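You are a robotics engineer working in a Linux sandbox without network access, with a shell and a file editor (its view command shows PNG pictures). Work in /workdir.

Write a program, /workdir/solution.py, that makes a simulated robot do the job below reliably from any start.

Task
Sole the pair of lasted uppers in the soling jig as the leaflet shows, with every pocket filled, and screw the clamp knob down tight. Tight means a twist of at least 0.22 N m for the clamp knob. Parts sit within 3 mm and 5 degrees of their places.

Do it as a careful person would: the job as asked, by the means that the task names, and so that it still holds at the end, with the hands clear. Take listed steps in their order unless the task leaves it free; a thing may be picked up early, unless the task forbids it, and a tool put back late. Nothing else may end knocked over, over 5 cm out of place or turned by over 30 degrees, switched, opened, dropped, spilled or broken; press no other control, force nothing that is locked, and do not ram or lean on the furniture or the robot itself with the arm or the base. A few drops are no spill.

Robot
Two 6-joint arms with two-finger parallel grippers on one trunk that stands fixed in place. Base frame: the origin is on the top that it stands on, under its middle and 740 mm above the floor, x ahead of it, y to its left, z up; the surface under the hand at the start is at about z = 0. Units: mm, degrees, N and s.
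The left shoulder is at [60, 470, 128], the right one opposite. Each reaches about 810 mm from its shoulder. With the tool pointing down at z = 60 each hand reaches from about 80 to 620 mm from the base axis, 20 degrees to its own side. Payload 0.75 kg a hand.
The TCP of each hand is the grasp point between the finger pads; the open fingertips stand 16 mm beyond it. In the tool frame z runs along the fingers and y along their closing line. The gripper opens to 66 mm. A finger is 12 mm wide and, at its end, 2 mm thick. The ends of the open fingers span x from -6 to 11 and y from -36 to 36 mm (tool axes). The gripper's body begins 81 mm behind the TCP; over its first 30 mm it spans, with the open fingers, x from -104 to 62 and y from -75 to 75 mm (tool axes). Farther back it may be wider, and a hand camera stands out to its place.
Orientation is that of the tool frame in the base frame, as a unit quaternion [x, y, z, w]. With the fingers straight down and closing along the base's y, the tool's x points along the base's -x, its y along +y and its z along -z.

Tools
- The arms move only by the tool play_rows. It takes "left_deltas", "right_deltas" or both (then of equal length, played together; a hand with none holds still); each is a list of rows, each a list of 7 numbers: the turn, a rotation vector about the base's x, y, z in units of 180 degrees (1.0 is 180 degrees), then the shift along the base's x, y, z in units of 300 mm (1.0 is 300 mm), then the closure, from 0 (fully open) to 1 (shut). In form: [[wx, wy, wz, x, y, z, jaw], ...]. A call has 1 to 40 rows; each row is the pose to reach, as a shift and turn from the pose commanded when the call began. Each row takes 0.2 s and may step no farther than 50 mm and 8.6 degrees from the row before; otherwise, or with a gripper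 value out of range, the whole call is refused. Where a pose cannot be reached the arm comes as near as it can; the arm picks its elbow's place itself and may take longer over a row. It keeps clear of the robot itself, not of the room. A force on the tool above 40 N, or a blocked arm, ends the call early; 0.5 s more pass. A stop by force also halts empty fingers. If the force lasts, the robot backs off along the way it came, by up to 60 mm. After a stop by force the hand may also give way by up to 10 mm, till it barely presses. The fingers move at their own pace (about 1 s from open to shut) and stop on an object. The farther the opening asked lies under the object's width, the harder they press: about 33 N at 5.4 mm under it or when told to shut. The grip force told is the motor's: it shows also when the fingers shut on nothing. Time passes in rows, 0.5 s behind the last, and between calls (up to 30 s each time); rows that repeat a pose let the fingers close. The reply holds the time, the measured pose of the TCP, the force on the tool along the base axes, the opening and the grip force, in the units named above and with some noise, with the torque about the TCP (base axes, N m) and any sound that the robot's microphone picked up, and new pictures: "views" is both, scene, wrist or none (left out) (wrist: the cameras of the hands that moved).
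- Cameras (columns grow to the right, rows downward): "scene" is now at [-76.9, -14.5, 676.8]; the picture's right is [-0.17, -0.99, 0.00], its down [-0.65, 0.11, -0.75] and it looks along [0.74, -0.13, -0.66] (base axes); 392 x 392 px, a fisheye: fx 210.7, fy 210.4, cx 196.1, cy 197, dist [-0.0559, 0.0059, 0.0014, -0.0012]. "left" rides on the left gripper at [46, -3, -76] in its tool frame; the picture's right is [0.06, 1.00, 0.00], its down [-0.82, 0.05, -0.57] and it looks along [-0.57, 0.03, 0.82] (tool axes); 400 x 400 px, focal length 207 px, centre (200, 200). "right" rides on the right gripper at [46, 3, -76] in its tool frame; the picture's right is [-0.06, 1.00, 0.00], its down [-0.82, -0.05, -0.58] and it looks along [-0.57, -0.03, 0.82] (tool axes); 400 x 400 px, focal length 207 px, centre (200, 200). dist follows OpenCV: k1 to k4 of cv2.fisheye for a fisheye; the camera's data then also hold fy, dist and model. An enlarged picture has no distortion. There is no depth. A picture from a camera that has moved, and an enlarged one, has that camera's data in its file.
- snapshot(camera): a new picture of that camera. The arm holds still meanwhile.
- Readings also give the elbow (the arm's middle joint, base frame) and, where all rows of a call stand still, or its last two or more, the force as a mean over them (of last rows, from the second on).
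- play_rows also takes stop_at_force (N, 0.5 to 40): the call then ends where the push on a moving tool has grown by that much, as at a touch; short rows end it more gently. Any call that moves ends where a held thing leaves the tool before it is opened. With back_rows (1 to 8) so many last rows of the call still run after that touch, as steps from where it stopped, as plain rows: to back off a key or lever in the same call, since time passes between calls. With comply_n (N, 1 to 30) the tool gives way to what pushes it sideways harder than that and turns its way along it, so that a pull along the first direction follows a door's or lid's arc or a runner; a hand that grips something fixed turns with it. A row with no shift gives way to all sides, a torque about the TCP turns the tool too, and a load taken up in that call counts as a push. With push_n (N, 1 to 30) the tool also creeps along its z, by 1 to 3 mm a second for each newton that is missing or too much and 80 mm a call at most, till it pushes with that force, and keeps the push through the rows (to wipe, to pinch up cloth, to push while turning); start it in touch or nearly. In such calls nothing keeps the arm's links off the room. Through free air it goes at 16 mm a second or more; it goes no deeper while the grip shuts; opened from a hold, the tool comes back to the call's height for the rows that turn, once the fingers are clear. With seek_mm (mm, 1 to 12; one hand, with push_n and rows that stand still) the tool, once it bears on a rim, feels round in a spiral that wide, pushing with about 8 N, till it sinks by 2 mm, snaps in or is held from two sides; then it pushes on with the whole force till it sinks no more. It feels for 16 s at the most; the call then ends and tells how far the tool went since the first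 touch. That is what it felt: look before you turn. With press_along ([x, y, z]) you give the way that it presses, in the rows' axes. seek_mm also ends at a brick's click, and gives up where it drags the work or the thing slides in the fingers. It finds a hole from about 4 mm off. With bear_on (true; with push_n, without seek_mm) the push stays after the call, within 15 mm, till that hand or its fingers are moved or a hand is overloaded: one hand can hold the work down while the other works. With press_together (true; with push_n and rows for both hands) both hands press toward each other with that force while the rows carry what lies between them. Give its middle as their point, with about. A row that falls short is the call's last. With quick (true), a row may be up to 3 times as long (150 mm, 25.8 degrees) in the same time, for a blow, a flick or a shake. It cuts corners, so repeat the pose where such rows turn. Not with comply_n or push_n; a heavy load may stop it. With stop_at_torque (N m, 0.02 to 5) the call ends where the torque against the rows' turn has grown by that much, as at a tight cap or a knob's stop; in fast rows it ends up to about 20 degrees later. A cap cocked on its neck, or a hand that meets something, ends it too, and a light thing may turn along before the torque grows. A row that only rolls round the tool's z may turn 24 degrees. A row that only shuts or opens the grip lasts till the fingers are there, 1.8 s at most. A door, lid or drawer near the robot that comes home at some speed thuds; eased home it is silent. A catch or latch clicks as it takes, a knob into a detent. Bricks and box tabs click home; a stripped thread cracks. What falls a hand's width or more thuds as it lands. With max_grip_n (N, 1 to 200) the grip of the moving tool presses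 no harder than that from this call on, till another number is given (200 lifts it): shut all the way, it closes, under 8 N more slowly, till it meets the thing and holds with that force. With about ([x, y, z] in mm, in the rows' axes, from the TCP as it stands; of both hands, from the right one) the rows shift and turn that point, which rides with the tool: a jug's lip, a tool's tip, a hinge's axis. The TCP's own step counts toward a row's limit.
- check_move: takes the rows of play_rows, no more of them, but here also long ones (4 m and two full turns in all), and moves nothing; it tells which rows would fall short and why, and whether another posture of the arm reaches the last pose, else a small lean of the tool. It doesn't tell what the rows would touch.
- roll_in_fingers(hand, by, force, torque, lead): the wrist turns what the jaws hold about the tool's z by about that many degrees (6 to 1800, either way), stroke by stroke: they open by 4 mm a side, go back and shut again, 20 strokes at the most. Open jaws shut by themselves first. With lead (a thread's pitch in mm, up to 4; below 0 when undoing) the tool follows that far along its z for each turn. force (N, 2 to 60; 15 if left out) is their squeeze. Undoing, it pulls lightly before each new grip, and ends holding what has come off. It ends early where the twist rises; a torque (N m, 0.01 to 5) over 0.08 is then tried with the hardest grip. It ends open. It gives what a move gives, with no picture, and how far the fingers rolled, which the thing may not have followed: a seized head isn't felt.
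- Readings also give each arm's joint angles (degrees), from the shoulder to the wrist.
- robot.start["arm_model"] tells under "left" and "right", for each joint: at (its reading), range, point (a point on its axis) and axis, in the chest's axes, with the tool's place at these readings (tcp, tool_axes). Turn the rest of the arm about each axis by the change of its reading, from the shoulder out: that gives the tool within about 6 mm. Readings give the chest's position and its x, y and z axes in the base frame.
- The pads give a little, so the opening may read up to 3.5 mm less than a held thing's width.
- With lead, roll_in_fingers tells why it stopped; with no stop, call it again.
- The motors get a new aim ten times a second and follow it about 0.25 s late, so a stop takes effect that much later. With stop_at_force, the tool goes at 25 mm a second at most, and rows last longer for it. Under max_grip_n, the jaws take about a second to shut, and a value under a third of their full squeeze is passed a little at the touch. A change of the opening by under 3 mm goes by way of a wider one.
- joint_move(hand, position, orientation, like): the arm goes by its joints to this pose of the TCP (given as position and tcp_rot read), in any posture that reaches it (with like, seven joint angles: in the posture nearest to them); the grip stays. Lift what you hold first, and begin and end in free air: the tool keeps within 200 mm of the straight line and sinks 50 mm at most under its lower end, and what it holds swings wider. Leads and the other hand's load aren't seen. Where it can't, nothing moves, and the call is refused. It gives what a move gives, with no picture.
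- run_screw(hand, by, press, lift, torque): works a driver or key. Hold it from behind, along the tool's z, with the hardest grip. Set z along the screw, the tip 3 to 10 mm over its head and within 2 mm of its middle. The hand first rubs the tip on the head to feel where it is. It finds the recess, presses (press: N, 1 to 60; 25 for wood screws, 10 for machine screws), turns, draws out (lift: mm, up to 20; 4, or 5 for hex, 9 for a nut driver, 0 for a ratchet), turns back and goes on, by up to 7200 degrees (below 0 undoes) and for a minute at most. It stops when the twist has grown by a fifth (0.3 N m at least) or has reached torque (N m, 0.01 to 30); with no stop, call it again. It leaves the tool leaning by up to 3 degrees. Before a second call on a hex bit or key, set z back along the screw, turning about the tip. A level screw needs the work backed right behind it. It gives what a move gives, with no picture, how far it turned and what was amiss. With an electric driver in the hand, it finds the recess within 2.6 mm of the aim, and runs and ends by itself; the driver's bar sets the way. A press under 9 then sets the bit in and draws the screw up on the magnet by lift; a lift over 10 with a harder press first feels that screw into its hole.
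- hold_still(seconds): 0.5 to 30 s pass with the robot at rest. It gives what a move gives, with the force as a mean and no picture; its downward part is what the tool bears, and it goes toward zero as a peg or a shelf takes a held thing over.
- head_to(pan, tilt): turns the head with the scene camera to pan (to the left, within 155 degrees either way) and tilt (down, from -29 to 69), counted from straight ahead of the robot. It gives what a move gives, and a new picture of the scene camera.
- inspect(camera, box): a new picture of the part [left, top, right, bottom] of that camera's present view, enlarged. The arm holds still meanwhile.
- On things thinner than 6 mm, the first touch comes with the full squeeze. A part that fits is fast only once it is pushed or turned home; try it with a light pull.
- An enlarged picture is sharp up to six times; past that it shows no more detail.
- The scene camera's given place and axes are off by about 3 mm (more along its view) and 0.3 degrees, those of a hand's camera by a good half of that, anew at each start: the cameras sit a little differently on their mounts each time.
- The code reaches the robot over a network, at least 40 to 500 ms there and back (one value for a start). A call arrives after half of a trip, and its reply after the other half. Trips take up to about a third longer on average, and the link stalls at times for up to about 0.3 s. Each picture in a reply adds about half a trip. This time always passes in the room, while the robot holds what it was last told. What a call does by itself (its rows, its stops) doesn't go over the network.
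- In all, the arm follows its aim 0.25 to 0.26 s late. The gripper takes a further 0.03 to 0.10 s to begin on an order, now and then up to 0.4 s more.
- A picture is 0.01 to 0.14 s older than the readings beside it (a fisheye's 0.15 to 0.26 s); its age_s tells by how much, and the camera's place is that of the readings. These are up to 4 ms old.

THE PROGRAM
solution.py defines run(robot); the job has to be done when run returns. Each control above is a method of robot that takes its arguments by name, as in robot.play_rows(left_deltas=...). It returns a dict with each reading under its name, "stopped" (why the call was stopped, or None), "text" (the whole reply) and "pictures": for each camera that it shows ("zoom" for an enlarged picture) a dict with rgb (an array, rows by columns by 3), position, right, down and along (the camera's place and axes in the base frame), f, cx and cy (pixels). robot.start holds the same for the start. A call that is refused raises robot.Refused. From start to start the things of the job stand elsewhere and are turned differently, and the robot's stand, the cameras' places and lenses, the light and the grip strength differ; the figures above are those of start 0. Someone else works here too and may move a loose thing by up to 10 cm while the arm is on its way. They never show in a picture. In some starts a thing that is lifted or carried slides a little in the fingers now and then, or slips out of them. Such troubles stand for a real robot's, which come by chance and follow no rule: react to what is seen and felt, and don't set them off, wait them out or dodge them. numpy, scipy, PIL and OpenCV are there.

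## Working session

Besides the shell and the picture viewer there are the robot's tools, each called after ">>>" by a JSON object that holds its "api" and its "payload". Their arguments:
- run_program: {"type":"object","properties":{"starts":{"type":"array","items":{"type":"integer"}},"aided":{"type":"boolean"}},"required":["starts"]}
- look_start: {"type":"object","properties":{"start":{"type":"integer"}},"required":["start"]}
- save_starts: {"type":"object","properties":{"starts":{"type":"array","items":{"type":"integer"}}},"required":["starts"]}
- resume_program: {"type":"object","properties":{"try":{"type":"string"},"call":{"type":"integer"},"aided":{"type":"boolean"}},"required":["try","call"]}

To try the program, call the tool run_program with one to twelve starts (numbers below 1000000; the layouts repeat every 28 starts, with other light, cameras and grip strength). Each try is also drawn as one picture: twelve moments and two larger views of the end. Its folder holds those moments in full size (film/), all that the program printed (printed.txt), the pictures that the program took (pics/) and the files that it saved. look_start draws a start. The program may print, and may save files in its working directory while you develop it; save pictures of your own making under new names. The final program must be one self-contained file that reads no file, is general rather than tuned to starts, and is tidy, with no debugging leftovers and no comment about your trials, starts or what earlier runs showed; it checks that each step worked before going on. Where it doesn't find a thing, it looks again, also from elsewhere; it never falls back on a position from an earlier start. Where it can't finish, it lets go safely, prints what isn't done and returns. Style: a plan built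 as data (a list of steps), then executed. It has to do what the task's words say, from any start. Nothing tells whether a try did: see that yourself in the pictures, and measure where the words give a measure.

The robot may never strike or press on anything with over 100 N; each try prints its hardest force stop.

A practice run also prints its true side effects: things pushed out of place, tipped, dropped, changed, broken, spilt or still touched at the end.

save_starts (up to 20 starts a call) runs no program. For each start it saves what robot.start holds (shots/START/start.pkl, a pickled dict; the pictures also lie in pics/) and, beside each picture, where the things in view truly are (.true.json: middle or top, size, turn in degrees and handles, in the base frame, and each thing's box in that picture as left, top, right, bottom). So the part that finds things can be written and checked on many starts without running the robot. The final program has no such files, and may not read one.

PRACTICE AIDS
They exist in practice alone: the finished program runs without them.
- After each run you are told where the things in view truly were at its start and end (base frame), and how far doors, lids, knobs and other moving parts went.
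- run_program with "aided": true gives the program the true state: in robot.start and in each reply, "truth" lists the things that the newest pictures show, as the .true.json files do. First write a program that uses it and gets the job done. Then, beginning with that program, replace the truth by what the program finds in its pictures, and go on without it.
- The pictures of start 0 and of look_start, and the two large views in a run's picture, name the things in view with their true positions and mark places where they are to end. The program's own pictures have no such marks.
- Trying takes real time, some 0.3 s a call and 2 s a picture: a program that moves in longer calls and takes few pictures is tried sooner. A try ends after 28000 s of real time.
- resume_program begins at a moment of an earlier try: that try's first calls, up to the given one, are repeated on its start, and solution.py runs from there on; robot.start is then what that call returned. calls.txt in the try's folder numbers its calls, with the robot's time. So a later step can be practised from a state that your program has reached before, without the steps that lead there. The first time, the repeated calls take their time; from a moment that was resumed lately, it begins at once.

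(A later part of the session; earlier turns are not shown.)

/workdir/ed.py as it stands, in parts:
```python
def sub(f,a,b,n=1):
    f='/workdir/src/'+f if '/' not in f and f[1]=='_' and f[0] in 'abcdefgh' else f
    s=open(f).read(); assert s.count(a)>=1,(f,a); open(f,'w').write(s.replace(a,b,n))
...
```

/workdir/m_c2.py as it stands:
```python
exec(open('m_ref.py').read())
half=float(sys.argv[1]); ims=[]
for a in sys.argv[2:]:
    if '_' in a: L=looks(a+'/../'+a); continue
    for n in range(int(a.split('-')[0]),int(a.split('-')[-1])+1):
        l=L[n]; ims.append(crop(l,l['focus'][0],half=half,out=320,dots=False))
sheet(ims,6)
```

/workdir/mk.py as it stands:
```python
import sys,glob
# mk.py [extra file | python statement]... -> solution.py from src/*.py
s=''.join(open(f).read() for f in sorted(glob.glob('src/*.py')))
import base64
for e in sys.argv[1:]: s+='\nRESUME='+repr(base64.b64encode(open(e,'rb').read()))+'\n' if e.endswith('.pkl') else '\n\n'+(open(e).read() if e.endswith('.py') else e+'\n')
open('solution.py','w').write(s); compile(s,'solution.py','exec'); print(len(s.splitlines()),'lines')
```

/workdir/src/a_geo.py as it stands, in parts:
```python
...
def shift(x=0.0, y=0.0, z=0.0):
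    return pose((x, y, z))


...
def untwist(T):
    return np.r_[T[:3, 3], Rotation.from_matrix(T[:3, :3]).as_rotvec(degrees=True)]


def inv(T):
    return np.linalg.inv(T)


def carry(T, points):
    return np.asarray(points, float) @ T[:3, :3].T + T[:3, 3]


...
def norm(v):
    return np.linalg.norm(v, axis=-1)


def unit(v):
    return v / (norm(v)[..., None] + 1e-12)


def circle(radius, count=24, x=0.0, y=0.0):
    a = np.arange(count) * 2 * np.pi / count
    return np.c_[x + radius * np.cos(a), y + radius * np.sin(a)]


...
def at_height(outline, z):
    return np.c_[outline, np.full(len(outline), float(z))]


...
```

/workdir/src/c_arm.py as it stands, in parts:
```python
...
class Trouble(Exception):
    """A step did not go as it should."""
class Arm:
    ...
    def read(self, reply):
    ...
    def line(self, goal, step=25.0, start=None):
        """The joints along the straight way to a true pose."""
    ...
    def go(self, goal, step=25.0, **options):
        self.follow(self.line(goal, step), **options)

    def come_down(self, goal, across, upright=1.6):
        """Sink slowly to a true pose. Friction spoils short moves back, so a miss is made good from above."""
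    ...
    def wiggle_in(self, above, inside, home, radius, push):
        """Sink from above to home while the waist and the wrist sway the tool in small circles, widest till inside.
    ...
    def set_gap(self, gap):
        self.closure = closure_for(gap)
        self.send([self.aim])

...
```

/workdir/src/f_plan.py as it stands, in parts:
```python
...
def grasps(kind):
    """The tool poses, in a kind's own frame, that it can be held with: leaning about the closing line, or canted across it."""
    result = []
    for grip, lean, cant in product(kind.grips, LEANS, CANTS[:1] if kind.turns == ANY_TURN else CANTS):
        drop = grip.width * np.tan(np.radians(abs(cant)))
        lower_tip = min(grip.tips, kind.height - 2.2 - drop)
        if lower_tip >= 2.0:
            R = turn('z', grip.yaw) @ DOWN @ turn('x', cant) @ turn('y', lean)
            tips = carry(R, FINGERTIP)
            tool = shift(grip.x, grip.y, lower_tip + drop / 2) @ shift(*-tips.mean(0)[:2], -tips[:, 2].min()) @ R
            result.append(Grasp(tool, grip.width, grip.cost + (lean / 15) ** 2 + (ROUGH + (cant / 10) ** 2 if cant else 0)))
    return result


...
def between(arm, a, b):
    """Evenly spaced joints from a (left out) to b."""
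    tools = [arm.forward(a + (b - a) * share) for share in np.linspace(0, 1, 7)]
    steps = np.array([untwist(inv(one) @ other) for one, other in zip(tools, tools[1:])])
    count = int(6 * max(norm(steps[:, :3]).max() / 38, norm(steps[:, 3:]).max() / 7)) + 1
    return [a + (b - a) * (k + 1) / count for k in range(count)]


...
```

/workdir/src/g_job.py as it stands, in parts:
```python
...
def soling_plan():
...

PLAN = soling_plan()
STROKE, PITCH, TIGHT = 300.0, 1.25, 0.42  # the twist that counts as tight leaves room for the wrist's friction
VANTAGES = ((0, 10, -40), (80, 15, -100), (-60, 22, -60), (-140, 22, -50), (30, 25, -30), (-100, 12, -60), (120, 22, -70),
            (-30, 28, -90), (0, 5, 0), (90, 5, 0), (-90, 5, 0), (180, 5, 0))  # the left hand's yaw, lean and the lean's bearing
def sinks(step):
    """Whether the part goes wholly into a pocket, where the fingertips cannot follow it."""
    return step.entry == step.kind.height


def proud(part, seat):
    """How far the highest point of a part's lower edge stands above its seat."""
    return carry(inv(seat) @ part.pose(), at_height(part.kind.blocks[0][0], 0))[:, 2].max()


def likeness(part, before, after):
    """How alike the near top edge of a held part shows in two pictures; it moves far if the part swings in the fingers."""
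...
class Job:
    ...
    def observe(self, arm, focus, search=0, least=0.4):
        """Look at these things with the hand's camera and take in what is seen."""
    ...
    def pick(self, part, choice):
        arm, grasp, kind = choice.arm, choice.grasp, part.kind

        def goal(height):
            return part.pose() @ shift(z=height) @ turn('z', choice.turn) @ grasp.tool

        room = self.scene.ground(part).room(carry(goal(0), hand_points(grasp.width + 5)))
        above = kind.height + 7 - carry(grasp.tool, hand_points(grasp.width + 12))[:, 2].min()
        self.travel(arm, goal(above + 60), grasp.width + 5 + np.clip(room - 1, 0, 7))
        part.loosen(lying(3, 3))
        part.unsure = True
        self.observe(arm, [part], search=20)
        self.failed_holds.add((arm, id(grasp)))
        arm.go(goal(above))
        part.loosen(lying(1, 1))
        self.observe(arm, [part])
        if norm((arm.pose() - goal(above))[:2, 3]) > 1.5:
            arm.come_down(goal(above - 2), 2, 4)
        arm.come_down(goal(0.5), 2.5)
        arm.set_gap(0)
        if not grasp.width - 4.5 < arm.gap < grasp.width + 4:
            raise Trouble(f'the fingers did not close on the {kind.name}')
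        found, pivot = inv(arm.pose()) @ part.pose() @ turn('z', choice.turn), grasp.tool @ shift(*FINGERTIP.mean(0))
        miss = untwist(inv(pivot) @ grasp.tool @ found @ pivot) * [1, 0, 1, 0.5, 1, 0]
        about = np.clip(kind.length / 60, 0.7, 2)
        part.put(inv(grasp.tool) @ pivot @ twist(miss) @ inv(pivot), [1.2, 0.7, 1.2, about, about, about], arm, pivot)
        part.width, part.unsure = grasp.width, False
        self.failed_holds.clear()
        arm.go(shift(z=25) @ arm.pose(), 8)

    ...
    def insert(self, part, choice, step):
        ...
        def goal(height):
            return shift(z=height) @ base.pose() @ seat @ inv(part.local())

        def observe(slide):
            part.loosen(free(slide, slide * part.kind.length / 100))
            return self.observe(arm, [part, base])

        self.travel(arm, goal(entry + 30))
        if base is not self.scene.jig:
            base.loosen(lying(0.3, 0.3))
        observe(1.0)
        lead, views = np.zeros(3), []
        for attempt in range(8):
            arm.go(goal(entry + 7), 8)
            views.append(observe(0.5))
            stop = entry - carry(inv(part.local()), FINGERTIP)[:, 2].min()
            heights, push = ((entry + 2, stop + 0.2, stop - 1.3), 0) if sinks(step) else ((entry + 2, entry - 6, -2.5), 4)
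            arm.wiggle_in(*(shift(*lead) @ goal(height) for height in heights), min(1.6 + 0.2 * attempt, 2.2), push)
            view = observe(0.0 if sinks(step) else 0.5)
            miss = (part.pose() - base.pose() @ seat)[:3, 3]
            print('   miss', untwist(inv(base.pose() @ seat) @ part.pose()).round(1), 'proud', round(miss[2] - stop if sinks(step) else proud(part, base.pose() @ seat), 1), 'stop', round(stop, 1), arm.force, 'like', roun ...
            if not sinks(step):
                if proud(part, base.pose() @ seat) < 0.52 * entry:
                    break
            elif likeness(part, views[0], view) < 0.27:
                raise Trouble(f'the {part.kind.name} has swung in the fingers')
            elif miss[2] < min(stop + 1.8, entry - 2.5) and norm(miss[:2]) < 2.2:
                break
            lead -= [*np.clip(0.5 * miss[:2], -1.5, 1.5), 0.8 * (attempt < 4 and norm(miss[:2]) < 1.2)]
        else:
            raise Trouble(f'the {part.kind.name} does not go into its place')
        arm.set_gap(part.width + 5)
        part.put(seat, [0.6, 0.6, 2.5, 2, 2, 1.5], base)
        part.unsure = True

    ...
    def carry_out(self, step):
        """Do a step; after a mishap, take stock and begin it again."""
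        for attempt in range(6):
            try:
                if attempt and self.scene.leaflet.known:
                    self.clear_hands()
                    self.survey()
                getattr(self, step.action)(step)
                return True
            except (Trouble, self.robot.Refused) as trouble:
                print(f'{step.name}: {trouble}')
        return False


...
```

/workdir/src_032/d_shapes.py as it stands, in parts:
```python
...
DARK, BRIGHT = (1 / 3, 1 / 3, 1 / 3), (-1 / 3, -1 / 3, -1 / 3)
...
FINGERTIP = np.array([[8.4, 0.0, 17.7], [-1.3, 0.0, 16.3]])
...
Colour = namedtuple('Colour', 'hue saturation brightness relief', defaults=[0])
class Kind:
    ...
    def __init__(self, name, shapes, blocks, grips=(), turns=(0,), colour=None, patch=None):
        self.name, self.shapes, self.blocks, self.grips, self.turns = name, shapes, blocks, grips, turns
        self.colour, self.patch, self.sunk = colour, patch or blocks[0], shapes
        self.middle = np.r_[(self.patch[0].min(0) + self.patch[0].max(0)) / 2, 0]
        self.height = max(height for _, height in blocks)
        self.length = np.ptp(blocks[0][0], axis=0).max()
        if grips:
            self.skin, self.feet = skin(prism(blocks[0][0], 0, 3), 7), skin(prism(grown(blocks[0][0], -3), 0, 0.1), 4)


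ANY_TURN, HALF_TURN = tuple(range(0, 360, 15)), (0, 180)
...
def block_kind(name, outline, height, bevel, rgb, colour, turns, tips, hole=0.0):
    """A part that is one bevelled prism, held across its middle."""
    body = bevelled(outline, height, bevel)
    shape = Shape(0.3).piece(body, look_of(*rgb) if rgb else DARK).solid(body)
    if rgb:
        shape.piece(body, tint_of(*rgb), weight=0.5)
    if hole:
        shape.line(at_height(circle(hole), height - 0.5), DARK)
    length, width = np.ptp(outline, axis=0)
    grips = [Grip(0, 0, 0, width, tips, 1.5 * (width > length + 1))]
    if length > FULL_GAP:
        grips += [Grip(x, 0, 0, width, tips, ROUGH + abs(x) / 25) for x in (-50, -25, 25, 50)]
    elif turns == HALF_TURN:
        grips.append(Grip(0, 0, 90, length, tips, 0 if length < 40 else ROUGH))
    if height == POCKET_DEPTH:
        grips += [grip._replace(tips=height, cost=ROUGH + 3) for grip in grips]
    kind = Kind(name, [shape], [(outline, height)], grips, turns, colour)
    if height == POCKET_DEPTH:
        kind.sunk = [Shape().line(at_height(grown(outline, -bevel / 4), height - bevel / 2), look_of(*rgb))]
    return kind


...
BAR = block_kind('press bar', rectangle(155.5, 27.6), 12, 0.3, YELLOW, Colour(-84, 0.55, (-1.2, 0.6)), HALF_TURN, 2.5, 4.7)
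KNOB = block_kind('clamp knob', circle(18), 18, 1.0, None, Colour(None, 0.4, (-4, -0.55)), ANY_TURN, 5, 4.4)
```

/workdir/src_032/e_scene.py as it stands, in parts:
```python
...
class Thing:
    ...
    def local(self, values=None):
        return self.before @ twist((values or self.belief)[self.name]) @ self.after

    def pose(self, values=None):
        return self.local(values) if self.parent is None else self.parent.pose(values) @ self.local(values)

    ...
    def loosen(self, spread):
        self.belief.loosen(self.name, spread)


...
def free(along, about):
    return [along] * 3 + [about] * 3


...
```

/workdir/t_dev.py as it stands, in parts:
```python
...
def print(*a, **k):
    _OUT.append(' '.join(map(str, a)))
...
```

View /tmp/m.png

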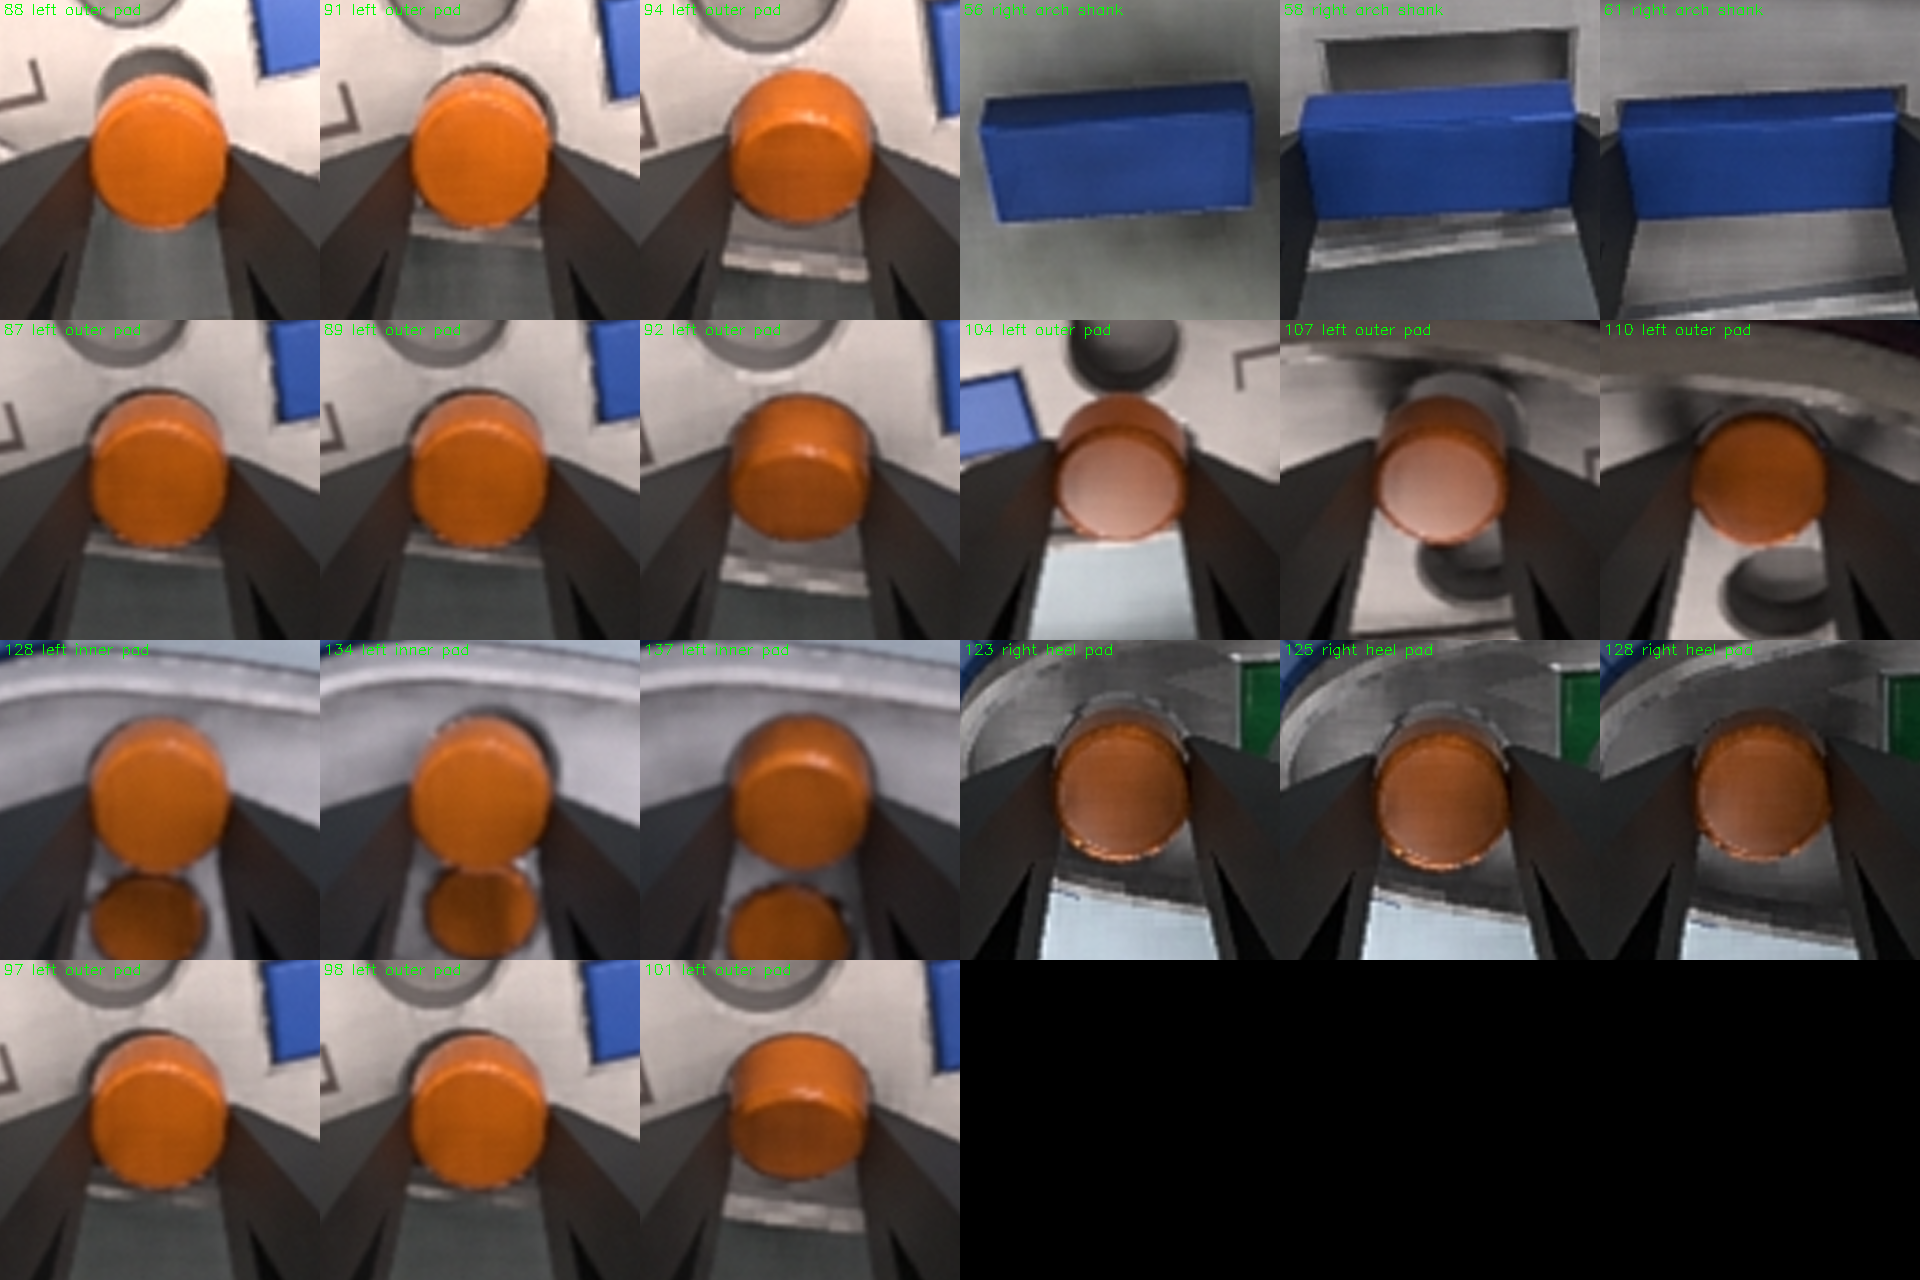

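```bash
cd /workdir && grep -A22 "^  L271 " runs/032_start15/out.txt | cut -c1-170; echo ...; grep -B14 -A14 "did not close well" runs/032_start9/out.txt | cut -c1-170; grep -h "stroke" runs/032_start15/out.txt runs/032_start9/out.txt
```

```text
  L271 ress bar 18:0.74/176 sur 10.2 arm [0.7 0.6 0.1] own [-0.1  0.3  0.  -0.  -0.   0.3]
   bar 0.0 [-43.    0.4 125. ]
  gap 0.0 -> 35.0 26.3N z 163.2 F [ 9.38 13.79  2.01]
  STOP play_rows stopped in row 19 (right hand): the torque grew by the amount asked; the commanded pose is now the measured one
   tw 106.5 lag 1.9 0.25 gap 35.0
   tw 109.4 lag 2.0 0.25 gap 35.0
   tw 112.6 lag 1.8 0.24 gap 35.0
   tw 115.5 lag 1.9 0.28 gap 35.0
   tw 118.4 lag 2.0 0.30 gap 35.0
   tw 121.4 lag 2.0 0.32 gap 35.0
   tw 124.2 lag 2.2 0.31 gap 35.0
   tw 127.7 lag 1.7 0.17 gap 35.0
   tw 130.6 lag 1.8 0.24 gap 35.0
   tw 133.4 lag 2.0 0.24 gap 35.0
   tw 136.5 lag 1.9 0.26 gap 35.2
   tw 139.0 lag 2.4 0.40 gap 35.2
   tw 142.1 lag 2.3 0.30 gap 35.2
   tw 145.2 lag 2.2 0.26 gap 35.2
   tw 148.0 lag 2.4 0.35 gap 35.3
   tw 151.0 lag 2.4 0.35 gap 35.3
   tw 154.0 lag 2.4 0.39 gap 35.4
   tw 157.0 lag 2.4 0.30 gap 35.5
   tw 160.0 lag 2.4 0.31 gap 35.4
...
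   miss [ 1.1 -0.1  0.3 -0.2 -1.1 -0. ] proud 0.6 stop 0.6 [-1.1 -0.4 -8.9] like 
  gap 41.0 -> 41.4 0.0N z 173.8 F [-2.69 -3.29 -5.12]
  L288 amp knob 19:0.61/45 sur 1.8 arm [-0.4 -0.  -0.1] own [-0.1  0.3  0.1 -0.2  0.4  0.3]
  L289 amp knob 19:0.60/45 sur 1.8 arm [-0.4 -0.  -0.1] own [-0.1  0.3  0.  -0.2  0.4  0.3]
  L290 amp knob 19:0.60/45 sur 1.8 arm [-0.4 -0.  -0.1] own [-0.1  0.3  0.  -0.2  0.4  0.3]
   rests [-0.1  0.3  0.1 -0.2  0.4  0.3] 0.2
== tightening call 530 t 1333
  wrench right 0.0
  L291 amp knob 19:0.70/70 sur 2.9 arm [-0.3 -0.5  0.2] own [ 0.3  0.1 -0.2  0.   0.   0. ]
  L292 amp knob 19:0.70/70 sur 2.9 arm [-0.3 -0.5  0.2] own [ 0.3  0.1 -0.2  0.   0.   0. ]
  L293 amp knob 19:0.70/70 sur 2.9 arm [-0.3 -0.5  0.2] own [ 0.3  0.1 -0.2  0.   0.   0. ]
  L294 ress bar 18:0.70/216 sur 1.3 arm [-0.1 -0.1 -0. ] own [-0.1 -0.2  0.   0.  -0.  -0.1]
   bar 0.2 [-41.3  -0.2 124.9]
  gap 0.0 -> 34.5 26.2N z 165.1 F [2.95 4.35 5.77]
tightening: the fingers did not close well on the knob
  gap 42.5 -> 42.8 0.0N z 165.1 F [-3.45 -4.67 -0.54]
  found: missing [] raised []
== tightening call 545 t 1380
  wrench right 0.0
  L295 amp knob 19:0.67/70 sur 1.2 arm [-0.  -0.1 -0. ] own [ 0.  0.  0.  0. -0.  0.]
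  L296 amp knob 19:0.67/70 sur 1.2 arm [-0.  -0.1 -0. ] own [ 0.  0.  0.  0. -0.  0.]
  L297 amp knob 19:0.67/70 sur 1.2 arm [-0.  -0.1 -0. ] own [ 0.  0.  0.  0. -0.  0.]
  L298 ress bar 18:0.71/214 sur 1.0 arm [ 0.  -0.1  0. ] own [-0.  -0.1  0.   0.  -0.  -0. ]
   bar 0.2 [-41.3  -0.2 124.9]
  gap 0.0 -> 34.8 26.2N z 169.6 F [-2.2  -3.04  4.43]
   stroke 300 0.1 [-0.9  0.9 23.4] 144.8
  gap 48.0 -> 47.9 0.2N z 169.5 F [ -8.17 -11.16  -3.7 ]
  L299 amp knob 19:0.65/73 sur 1.6 arm [-0.  -0.1 -0.1] own [-0.  -0.   0.1 -0.   0.  -0. ]
  L300 amp knob 19:0.65/73 sur 1.6 arm [-0.  -0.1 -0.1] own [-0.  -0.   0.1 -0.   0.  -0. ]
   stroke 300 -0.0 [ 1.1 -1.4 24.7] 144.7
   stroke 299 0.08 [-0.2 -0.5 24.6] 144.3
   stroke 299 0.13 [ 0.1 -0.3 24.9] 143.7
   stroke 299 0.04 [-0.9 -1.7 26. ] 142.4
   stroke 299 0.09 [-0.4  0.3 25.2] 141.8
   stroke 300 0.06 [-0.  -0.8 27. ] 140.6
   stroke 299 0.12 [-0.5 -0.5 25.2] 140.0
   stroke 21 0.44 [-0.6 -1.1 23. ] 138.8
   stroke 300 0.1 [-0.9  0.9 23.4] 144.8
   stroke 300 0.06 [-0.9  0.1 22.9] 143.9
   stroke 300 0.05 [-1.1 -0.3 24.1] 143.0
   stroke 300 0.07 [-1.2 -0.3 24.6] 141.9
   stroke 300 0.1 [-1.4  0.2 23.1] 141.0
   stroke 299 0.05 [-1.   0.5 24.5] 139.8
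   stroke 300 0.02 [-1.2 -0.2 22.7] 139.0
   stroke 126 0.43 [-0.2 -0.5 24.5] 138.0
```

```bash
cd /workdir && awk '/^== right midsole/{f=1} /^== left arch/{f=0} f' runs/032_start19/out.txt | cut -c1-190 | head -60;  python m_c2.py 110 032_start19 31 32 36 37 45 46
```

```text
== right midsole call 90 t 212
  choice right midsole 3 [ 657. -443.] right cost 7.4 w 58 lean 12 
  L31 t midsole 3:0.95/317 sur 2.3 arm [0.5 0.1 2. ] own [-1.3 -5.2  0.  -0.   0.  -0.4]
  L32 t midsole 3:0.84/408 sur 0.9 arm [0.2 0.  0.1] own [ 0.2  0.   0.   0.  -0.  -0. ]
  gap 0.0 -> 0.1 17.7N z 44.0 F [-3.67 -0.23 -2.7 ]
right midsole: the fingers did not close on the right midsole
  gap 8.1 -> 7.7 0.1N z 37.0 F [13.87 -0.64 -0.23]
  found: missing [] raised []
== right midsole call 108 t 240
  L33 t midsole 3:0.89/312 sur 0.7 arm [-0.2  0.   0.1] own [-2.  -1.7  0.   0.8  0.2 -0.4]
  L34 t midsole 3:0.93/318 sur 1.3 arm [-0.2 -0.1  0.4] own [ 0.4 -0.3  0.2  0.2  0.  -0.1]
  L35 t midsole 3:0.84/290 sur 2.7 arm [-1.1  0.  -0.2] own [ 0.2 -0.  -0.2 -0.6 -0.1  0.1]
  examined right midsole 3 [ 674.4 -449.2    0. ] 73 tilt 0.0 [1.   1.   0.1  0.05 0.05 1.  ]
  choice right midsole 3 [ 675. -450.] right cost 8.7 w 54 lean 14 RELAY
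  L36 t midsole 3:0.95/345 sur 0.3 arm [-0.2 -0.1 -0.1] own [ 0.6 -0.6 -0.  -0.   0.  -0.1]
  L37 t midsole 3:0.85/444 sur 3.9 arm [ 0.2  0.3 -1.3] own [-0.2  0.  -0.2  0.   0.  -0. ]
  STOP play_rows stopped in row 1 (right hand): the held thing left the tool; the commanded pose is now the measured one
right midsole: the move ended early: stopped in row 1 (right hand): the held thing left the tool; the commanded pose is now the measured one
  gap 10.8 -> 10.6 0.0N z 34.6 F [-10.63   0.6   -0.98]
  found: missing ['right midsole 3'] raised []
  found: missing ['right midsole 3'] raised []
  L38 search
  found: missing ['right midsole 3'] raised []
  L39 search
  found: missing ['right midsole 3'] raised []
  L40 search
  found: missing ['right midsole 3'] raised []
  L41 search
  found: missing [] raised []
  L42 search
== right midsole call 145 t 356
  L43 t midsole 3:0.90/309 sur 1.0 arm [-0.2  0.4 -0. ] own [ 1.2 -2.9  0.8  1.5  0.4 -0.9]
  L44 t midsole 3:0.85/294 sur 2.1 arm [-0.5 -0.2 -0.1] own [ 0.4  0.1 -0.4 -1.  -0.2  0. ]
  examined right midsole 3 [ 697.4 -457.8    0. ] 66 tilt 0.0 [1.   1.   0.1  0.05 0.05 1.  ]
  choice right midsole 3 [ 698. -458.] right cost 11.0 w 51 lean 19 RELAY
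  L45 t midsole 3:0.90/330 sur 0.5 arm [-0.1 -0.1  0.1] own [ 0.4 -0.5  0.  -0.  -0.   0. ]
  L46 t midsole 3:0.83/409 sur 1.4 arm [ 0.1  0.1 -0.4] own [ 0.   0.1 -0.1  0.   0.  -0. ]
  gap 0.0 -> 50.2 23.3N z 27.7 F [ 7.39 -0.25  5.96]
  gap 60.1 -> 60.6 0.1N z 27.7 F [-0.25  0.36  0.29]
  choice right midsole 3 [ 215. -180.] right cost 2.8 w 56 lean 6 
  L47 t midsole 3:0.92/333 sur 1.0 arm [0.1 0.  0.1] own [ 2.4 -0.1  0.   0.  -0.  -0.5]
  L48 t midsole 3:0.84/440 sur 3.0 arm [ 0.2 -0.1 -0.9] own [ 0.2  0.4 -0.1 -0.   0.1  0.1]
  gap 0.0 -> 55.4 22.7N z 30.6 F [0.43 1.05 6.65]
  L49 t midsole 3:0.67/485 t outsole 1:0.00/0 sur 2.8 arm [ 0.5 -0.2  0.3] own [ 1.5  0.2  0.9  0.9 -0.5  0.2]
  L50 t midsole 3:0.68/486 t outsole 1:0.00/0 sur 2.8 arm [ 0.5 -0.2  0.3] own [ 1.5  0.2  0.9  0.9 -0.5  0.2]
  L51 t midsole 3:0.68/486 t outsole 1:0.00/0 sur 2.8 arm [ 0.5 -0.2  0.3] own [ 1.5  0.2  0.9  0.9 -0.5  0.2]
  L52 t midsole 3:0.71/486 t outsole 1:0.00/0 sur 0.6 arm [ 0.1 -0.   0.1] own [ 0.  -0.  -0.   0.1  0.  -0. ]
  L53 t midsole 3:0.71/486 t outsole 1:0.00/0 sur 0.6 arm [ 0.1 -0.   0.1] own [ 0.  -0.  -0.   0.1  0.  -0. ]
  L54 t midsole 3:0.71/486 t outsole 1:0.00/0 sur 0.6 arm [ 0.1 -0.   0.1] own [ 0.  -0.  -0.   0.1  0.  -0. ]
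  L55 t midsole 3:0.72/489 t outsole 1:0.00/0 sur 1.8 arm [-0.  -0.  -0.2] own [-0.1 -0.  -0.2 -0.  -0.8 -0. ]
   miss [-0.4  0.4 -0.7  0.3  0.6  0.1] proud 0.1 stop -7.2 [-7.1 -6.1  4.8] like 
  gap 60.9 -> 60.7 0.0N z 45.9 F [-3.88 -4.29 -1.09]
  L56 t midsole 3:0.82/307 sur 2.4 arm [ 0.3 -0.1  0.3] own [ 0.3  0.   0.4 -0.2  0.3 -0. ]
   rests [ 0.3  0.   0.4 -0.2  0.3 -0. ] 0.8
```

View /tmp/m.png

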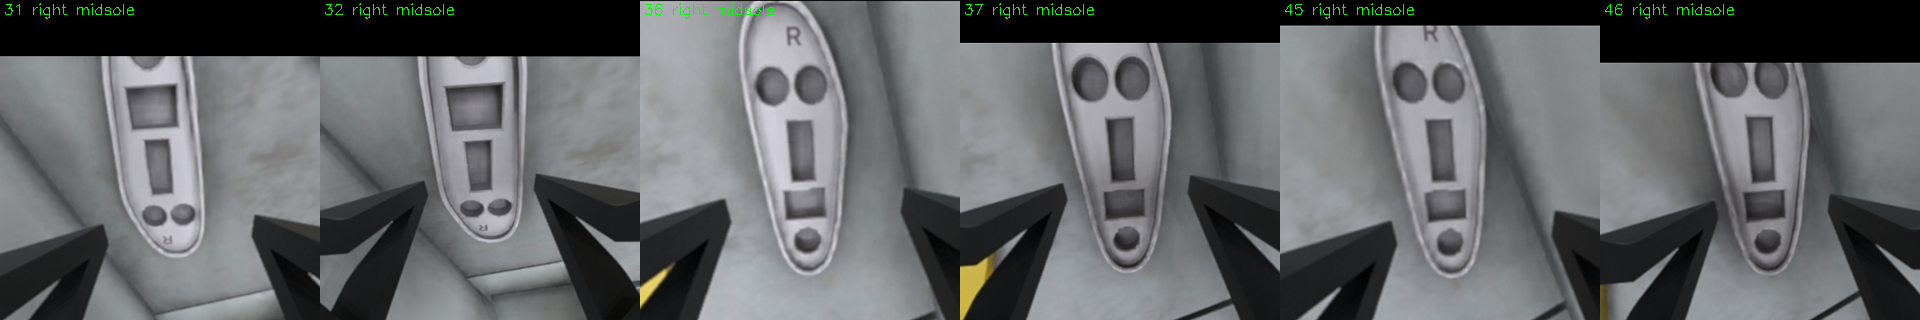

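```bash
cd /workdir && python - <<'E'
from ed import *
sub('d_shapes.py',"shape.line(at_height(circle(hole), height - 0.5), DARK)","shape.line(at_height(circle(hole), height - 0.5), DARK, weight=3 if turns == ANY_TURN else 1)")
sub('d_shapes.py',"KNOB = block_kind('clamp knob', circle(18), 18, 1.0, None, Colour(None, 0.4, (-4, -0.55)), ANY_TURN, 5, 4.4)","KNOB = block_kind('clamp knob', circle(17.75), 18, 1.0, None, Colour(None, 0.4, (-4, -0.55)), ANY_TURN, 5, 4.3)")
sub('d_shapes.py',"        self.length = np.ptp(blocks[0][0], axis=0).max()\n","        self.length = np.ptp(blocks[0][0], axis=0).max()\n        self.round = turns == ANY_TURN\n")
sub('g_job.py',"""        arm.come_down(goal(0.5), 2.5)
        arm.set_gap(0)
""","""        arm.come_down(goal(0.5), 2.5)
        if (arm.pose() - goal(0.5))[2, 3] > 5:
            raise Trouble(f'the fingers do not get down round the {kind.name}')
        arm.set_gap(0)
""")
sub('g_job.py',"about = np.clip(kind.length / 60, 0.7, 2)","about = 0.2 if kind.round else np.clip(kind.length / 60, 0.7, 2)")
sub('g_job.py',"part.loosen(free(slide, slide * part.kind.length / 100))","part.loosen(free(slide, 0 if part.kind.round else slide * part.kind.length / 100))")
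between('g_job.py',"        for attempt in range(8):\n            arm.go(goal(entry + 7), 8)","        else:\n            raise Trouble(f'the {part.kind.name} does not go","""        for attempt, probe in enumerate(PROBES):
            arm.go(goal(entry + 7), 8)
            views.append(observe(0.5))
            stop = entry - carry(inv(part.local()), FINGERTIP)[:, 2].min()
            heights, push = ((entry + 2, stop + 0.2, stop - 1.3), 0) if sinks(step) else ((entry + 2, entry - 6, -2.5), 4)
            aside = unit(arm.pose()[:3, 0] * [1, 1, 0]) * (0 if sinks(step) else probe)
            arm.wiggle_in(*(shift(*lead + aside) @ goal(height) for height in heights), min(1.6 + 0.2 * attempt, 2.2), push)
            view = observe(0.0 if sinks(step) else 0.5)
            miss = (part.pose() - base.pose() @ seat)[:3, 3] - aside
            print('   miss', untwist(inv(base.pose() @ seat) @ part.pose()).round(1), 'proud', round(miss[2] - stop if sinks(step) else proud(part, base.pose() @ seat), 1), 'stop', round(stop, 1), arm.force, 'like', round(likeness(part, views[0], view), 2) if sinks(step) else '')
            if not sinks(step):
                if proud(part, base.pose() @ seat) < min(0.52 + 0.06 * attempt, 0.72) * entry:
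                    break
            elif likeness(part, views[0], view) < 0.27:
                raise Trouble(f'the {part.kind.name} has swung in the fingers')
            elif miss[2] < min(stop + 1.8, entry - max(2.5 - 0.5 * attempt, 1.5)) and norm(miss[:2]) < 2.2:
                break
            lead -= [*np.clip(0.5 * miss[:2], -1.5, 1.5), 0.8 * (attempt < 4 and norm(miss[:2]) < 1.2)]
""")
sub('g_job.py',"PLAN = soling_plan()\n","PLAN = soling_plan()\nPROBES = (0, 0, 1.5, -1.5, 0, 2.5, -2.5, 0)  # offsets along the camera's line of sight, where it judges worst\n")
sub('g_job.py',"for attempt in range(6):\n            try:","for attempt in range(8):\n            try:")
import re
for f in ('e_scene.py','f_plan.py'):
    s=open('src/'+f).read().replace('kind.turns == ANY_TURN','kind.round'); open('src/'+f,'w').write(s)
E
grep -n "ANY_TURN\|\.round\b" src/*.py | grep -v "np.round\|print" | cut -c1-150; cat x_shank.py; python mk.py t_dev.py x_shank.py
```

```text
src/b_fit.py:34:        self.solids.append(np.unique(ConvexHull(points).equations.round(4), axis=0))
src/d_shapes.py:60:        self.round = turns == ANY_TURN
src/d_shapes.py:65:ANY_TURN, HALF_TURN = tuple(range(0, 360, 15)), (0, 180)
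src/d_shapes.py:188:        shape.line(at_height(circle(hole), height - 0.5), DARK, weight=3 if turns == ANY_TURN else 1)
src/d_shapes.py:207:PAD = block_kind('cushion pad', circle(8.83), 10, 1.0, ORANGE, Colour(-57, 0.45, (-1.5, 0.4)), ANY_TURN, 5)
src/d_shapes.py:210:KNOB = block_kind('clamp knob', circle(17.75), 18, 1.0, None, Colour(None, 0.4, (-4, -0.55)), ANY_TURN, 5, 4.3)
src/e_scene.py:134:        yaws = [0] if kind.round else range(0, 180, 12)
src/f_plan.py:16:    for grip, lean, cant in product(kind.grips, LEANS, CANTS[:1] if kind.round else CANTS):
src/f_plan.py:73:    yaws = [0] if kind.round else range(0, 360 // len(kind.turns), 45)
src/g_job.py:310:        about = 0.2 if kind.round else np.clip(kind.length / 60, 0.7, 2)
src/g_job.py:335:            part.loosen(free(slide, 0 if part.kind.round else slide * part.kind.length / 100))
def _run(robot):
    job = Job(robot); job.carry_out(PLAN[0])
    for side in SIDES:
        t = Thing(job.belief, 'fake ' + side, MIDSOLE[side]); t.put(shift(2.6, 62 * SIDES[side], PLATE_TOP + 3), lying(1, 1), job.scene.jig); job.placed[side + ' midsole'] = t
    far = lambda p: -min(norm(p.middle() - a.shoulder) for a in job.arms)
    for kind in (SHANK, PAD, LIGHT):
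        part = min([p for p in job.scene.loose(kind) if p.known], key=far); STATE['step'] = 'rake'; print('== rake', part.name, part.middle().round(), round(yaw_of(part.pose())), 'call 0 t 0')
        try: job.rake(part)
        except Trouble as e: print('TROUBLE', e)
        job.clear_hands(); job.survey(); print('  now', [(p.middle().round().tolist(), round(yaw_of(p.pose()))) for p in job.scene.loose(kind) if p.known])
    for step in PLAN:
        if step.name in ('right arch shank', 'left heel pad', 'left outer pad', 'right heel light', 'right heel pad', 'right outer pad'):
            for k in range(1):
                STATE['step'] = step.name; print('== ' + step.name + ' call 0 t 0')
                try:
                    part, choice, spot = job.choose(step)
                    T = part.pose(); job.pick(part, choice)
                    job.lay_down(part, T @ turn('z', choice.turn) if spot is None else spot @ turn('z', choice.place_turn))
                except Trouble as e:
                    print('TROUBLE', e); job.clear_hands(); job.survey()
    job.clear_hands()
2050 lines
```

```bash
cd /workdir && python mk.py t_dev.py && cp -r src src_034
```

```text
2027 lines
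```

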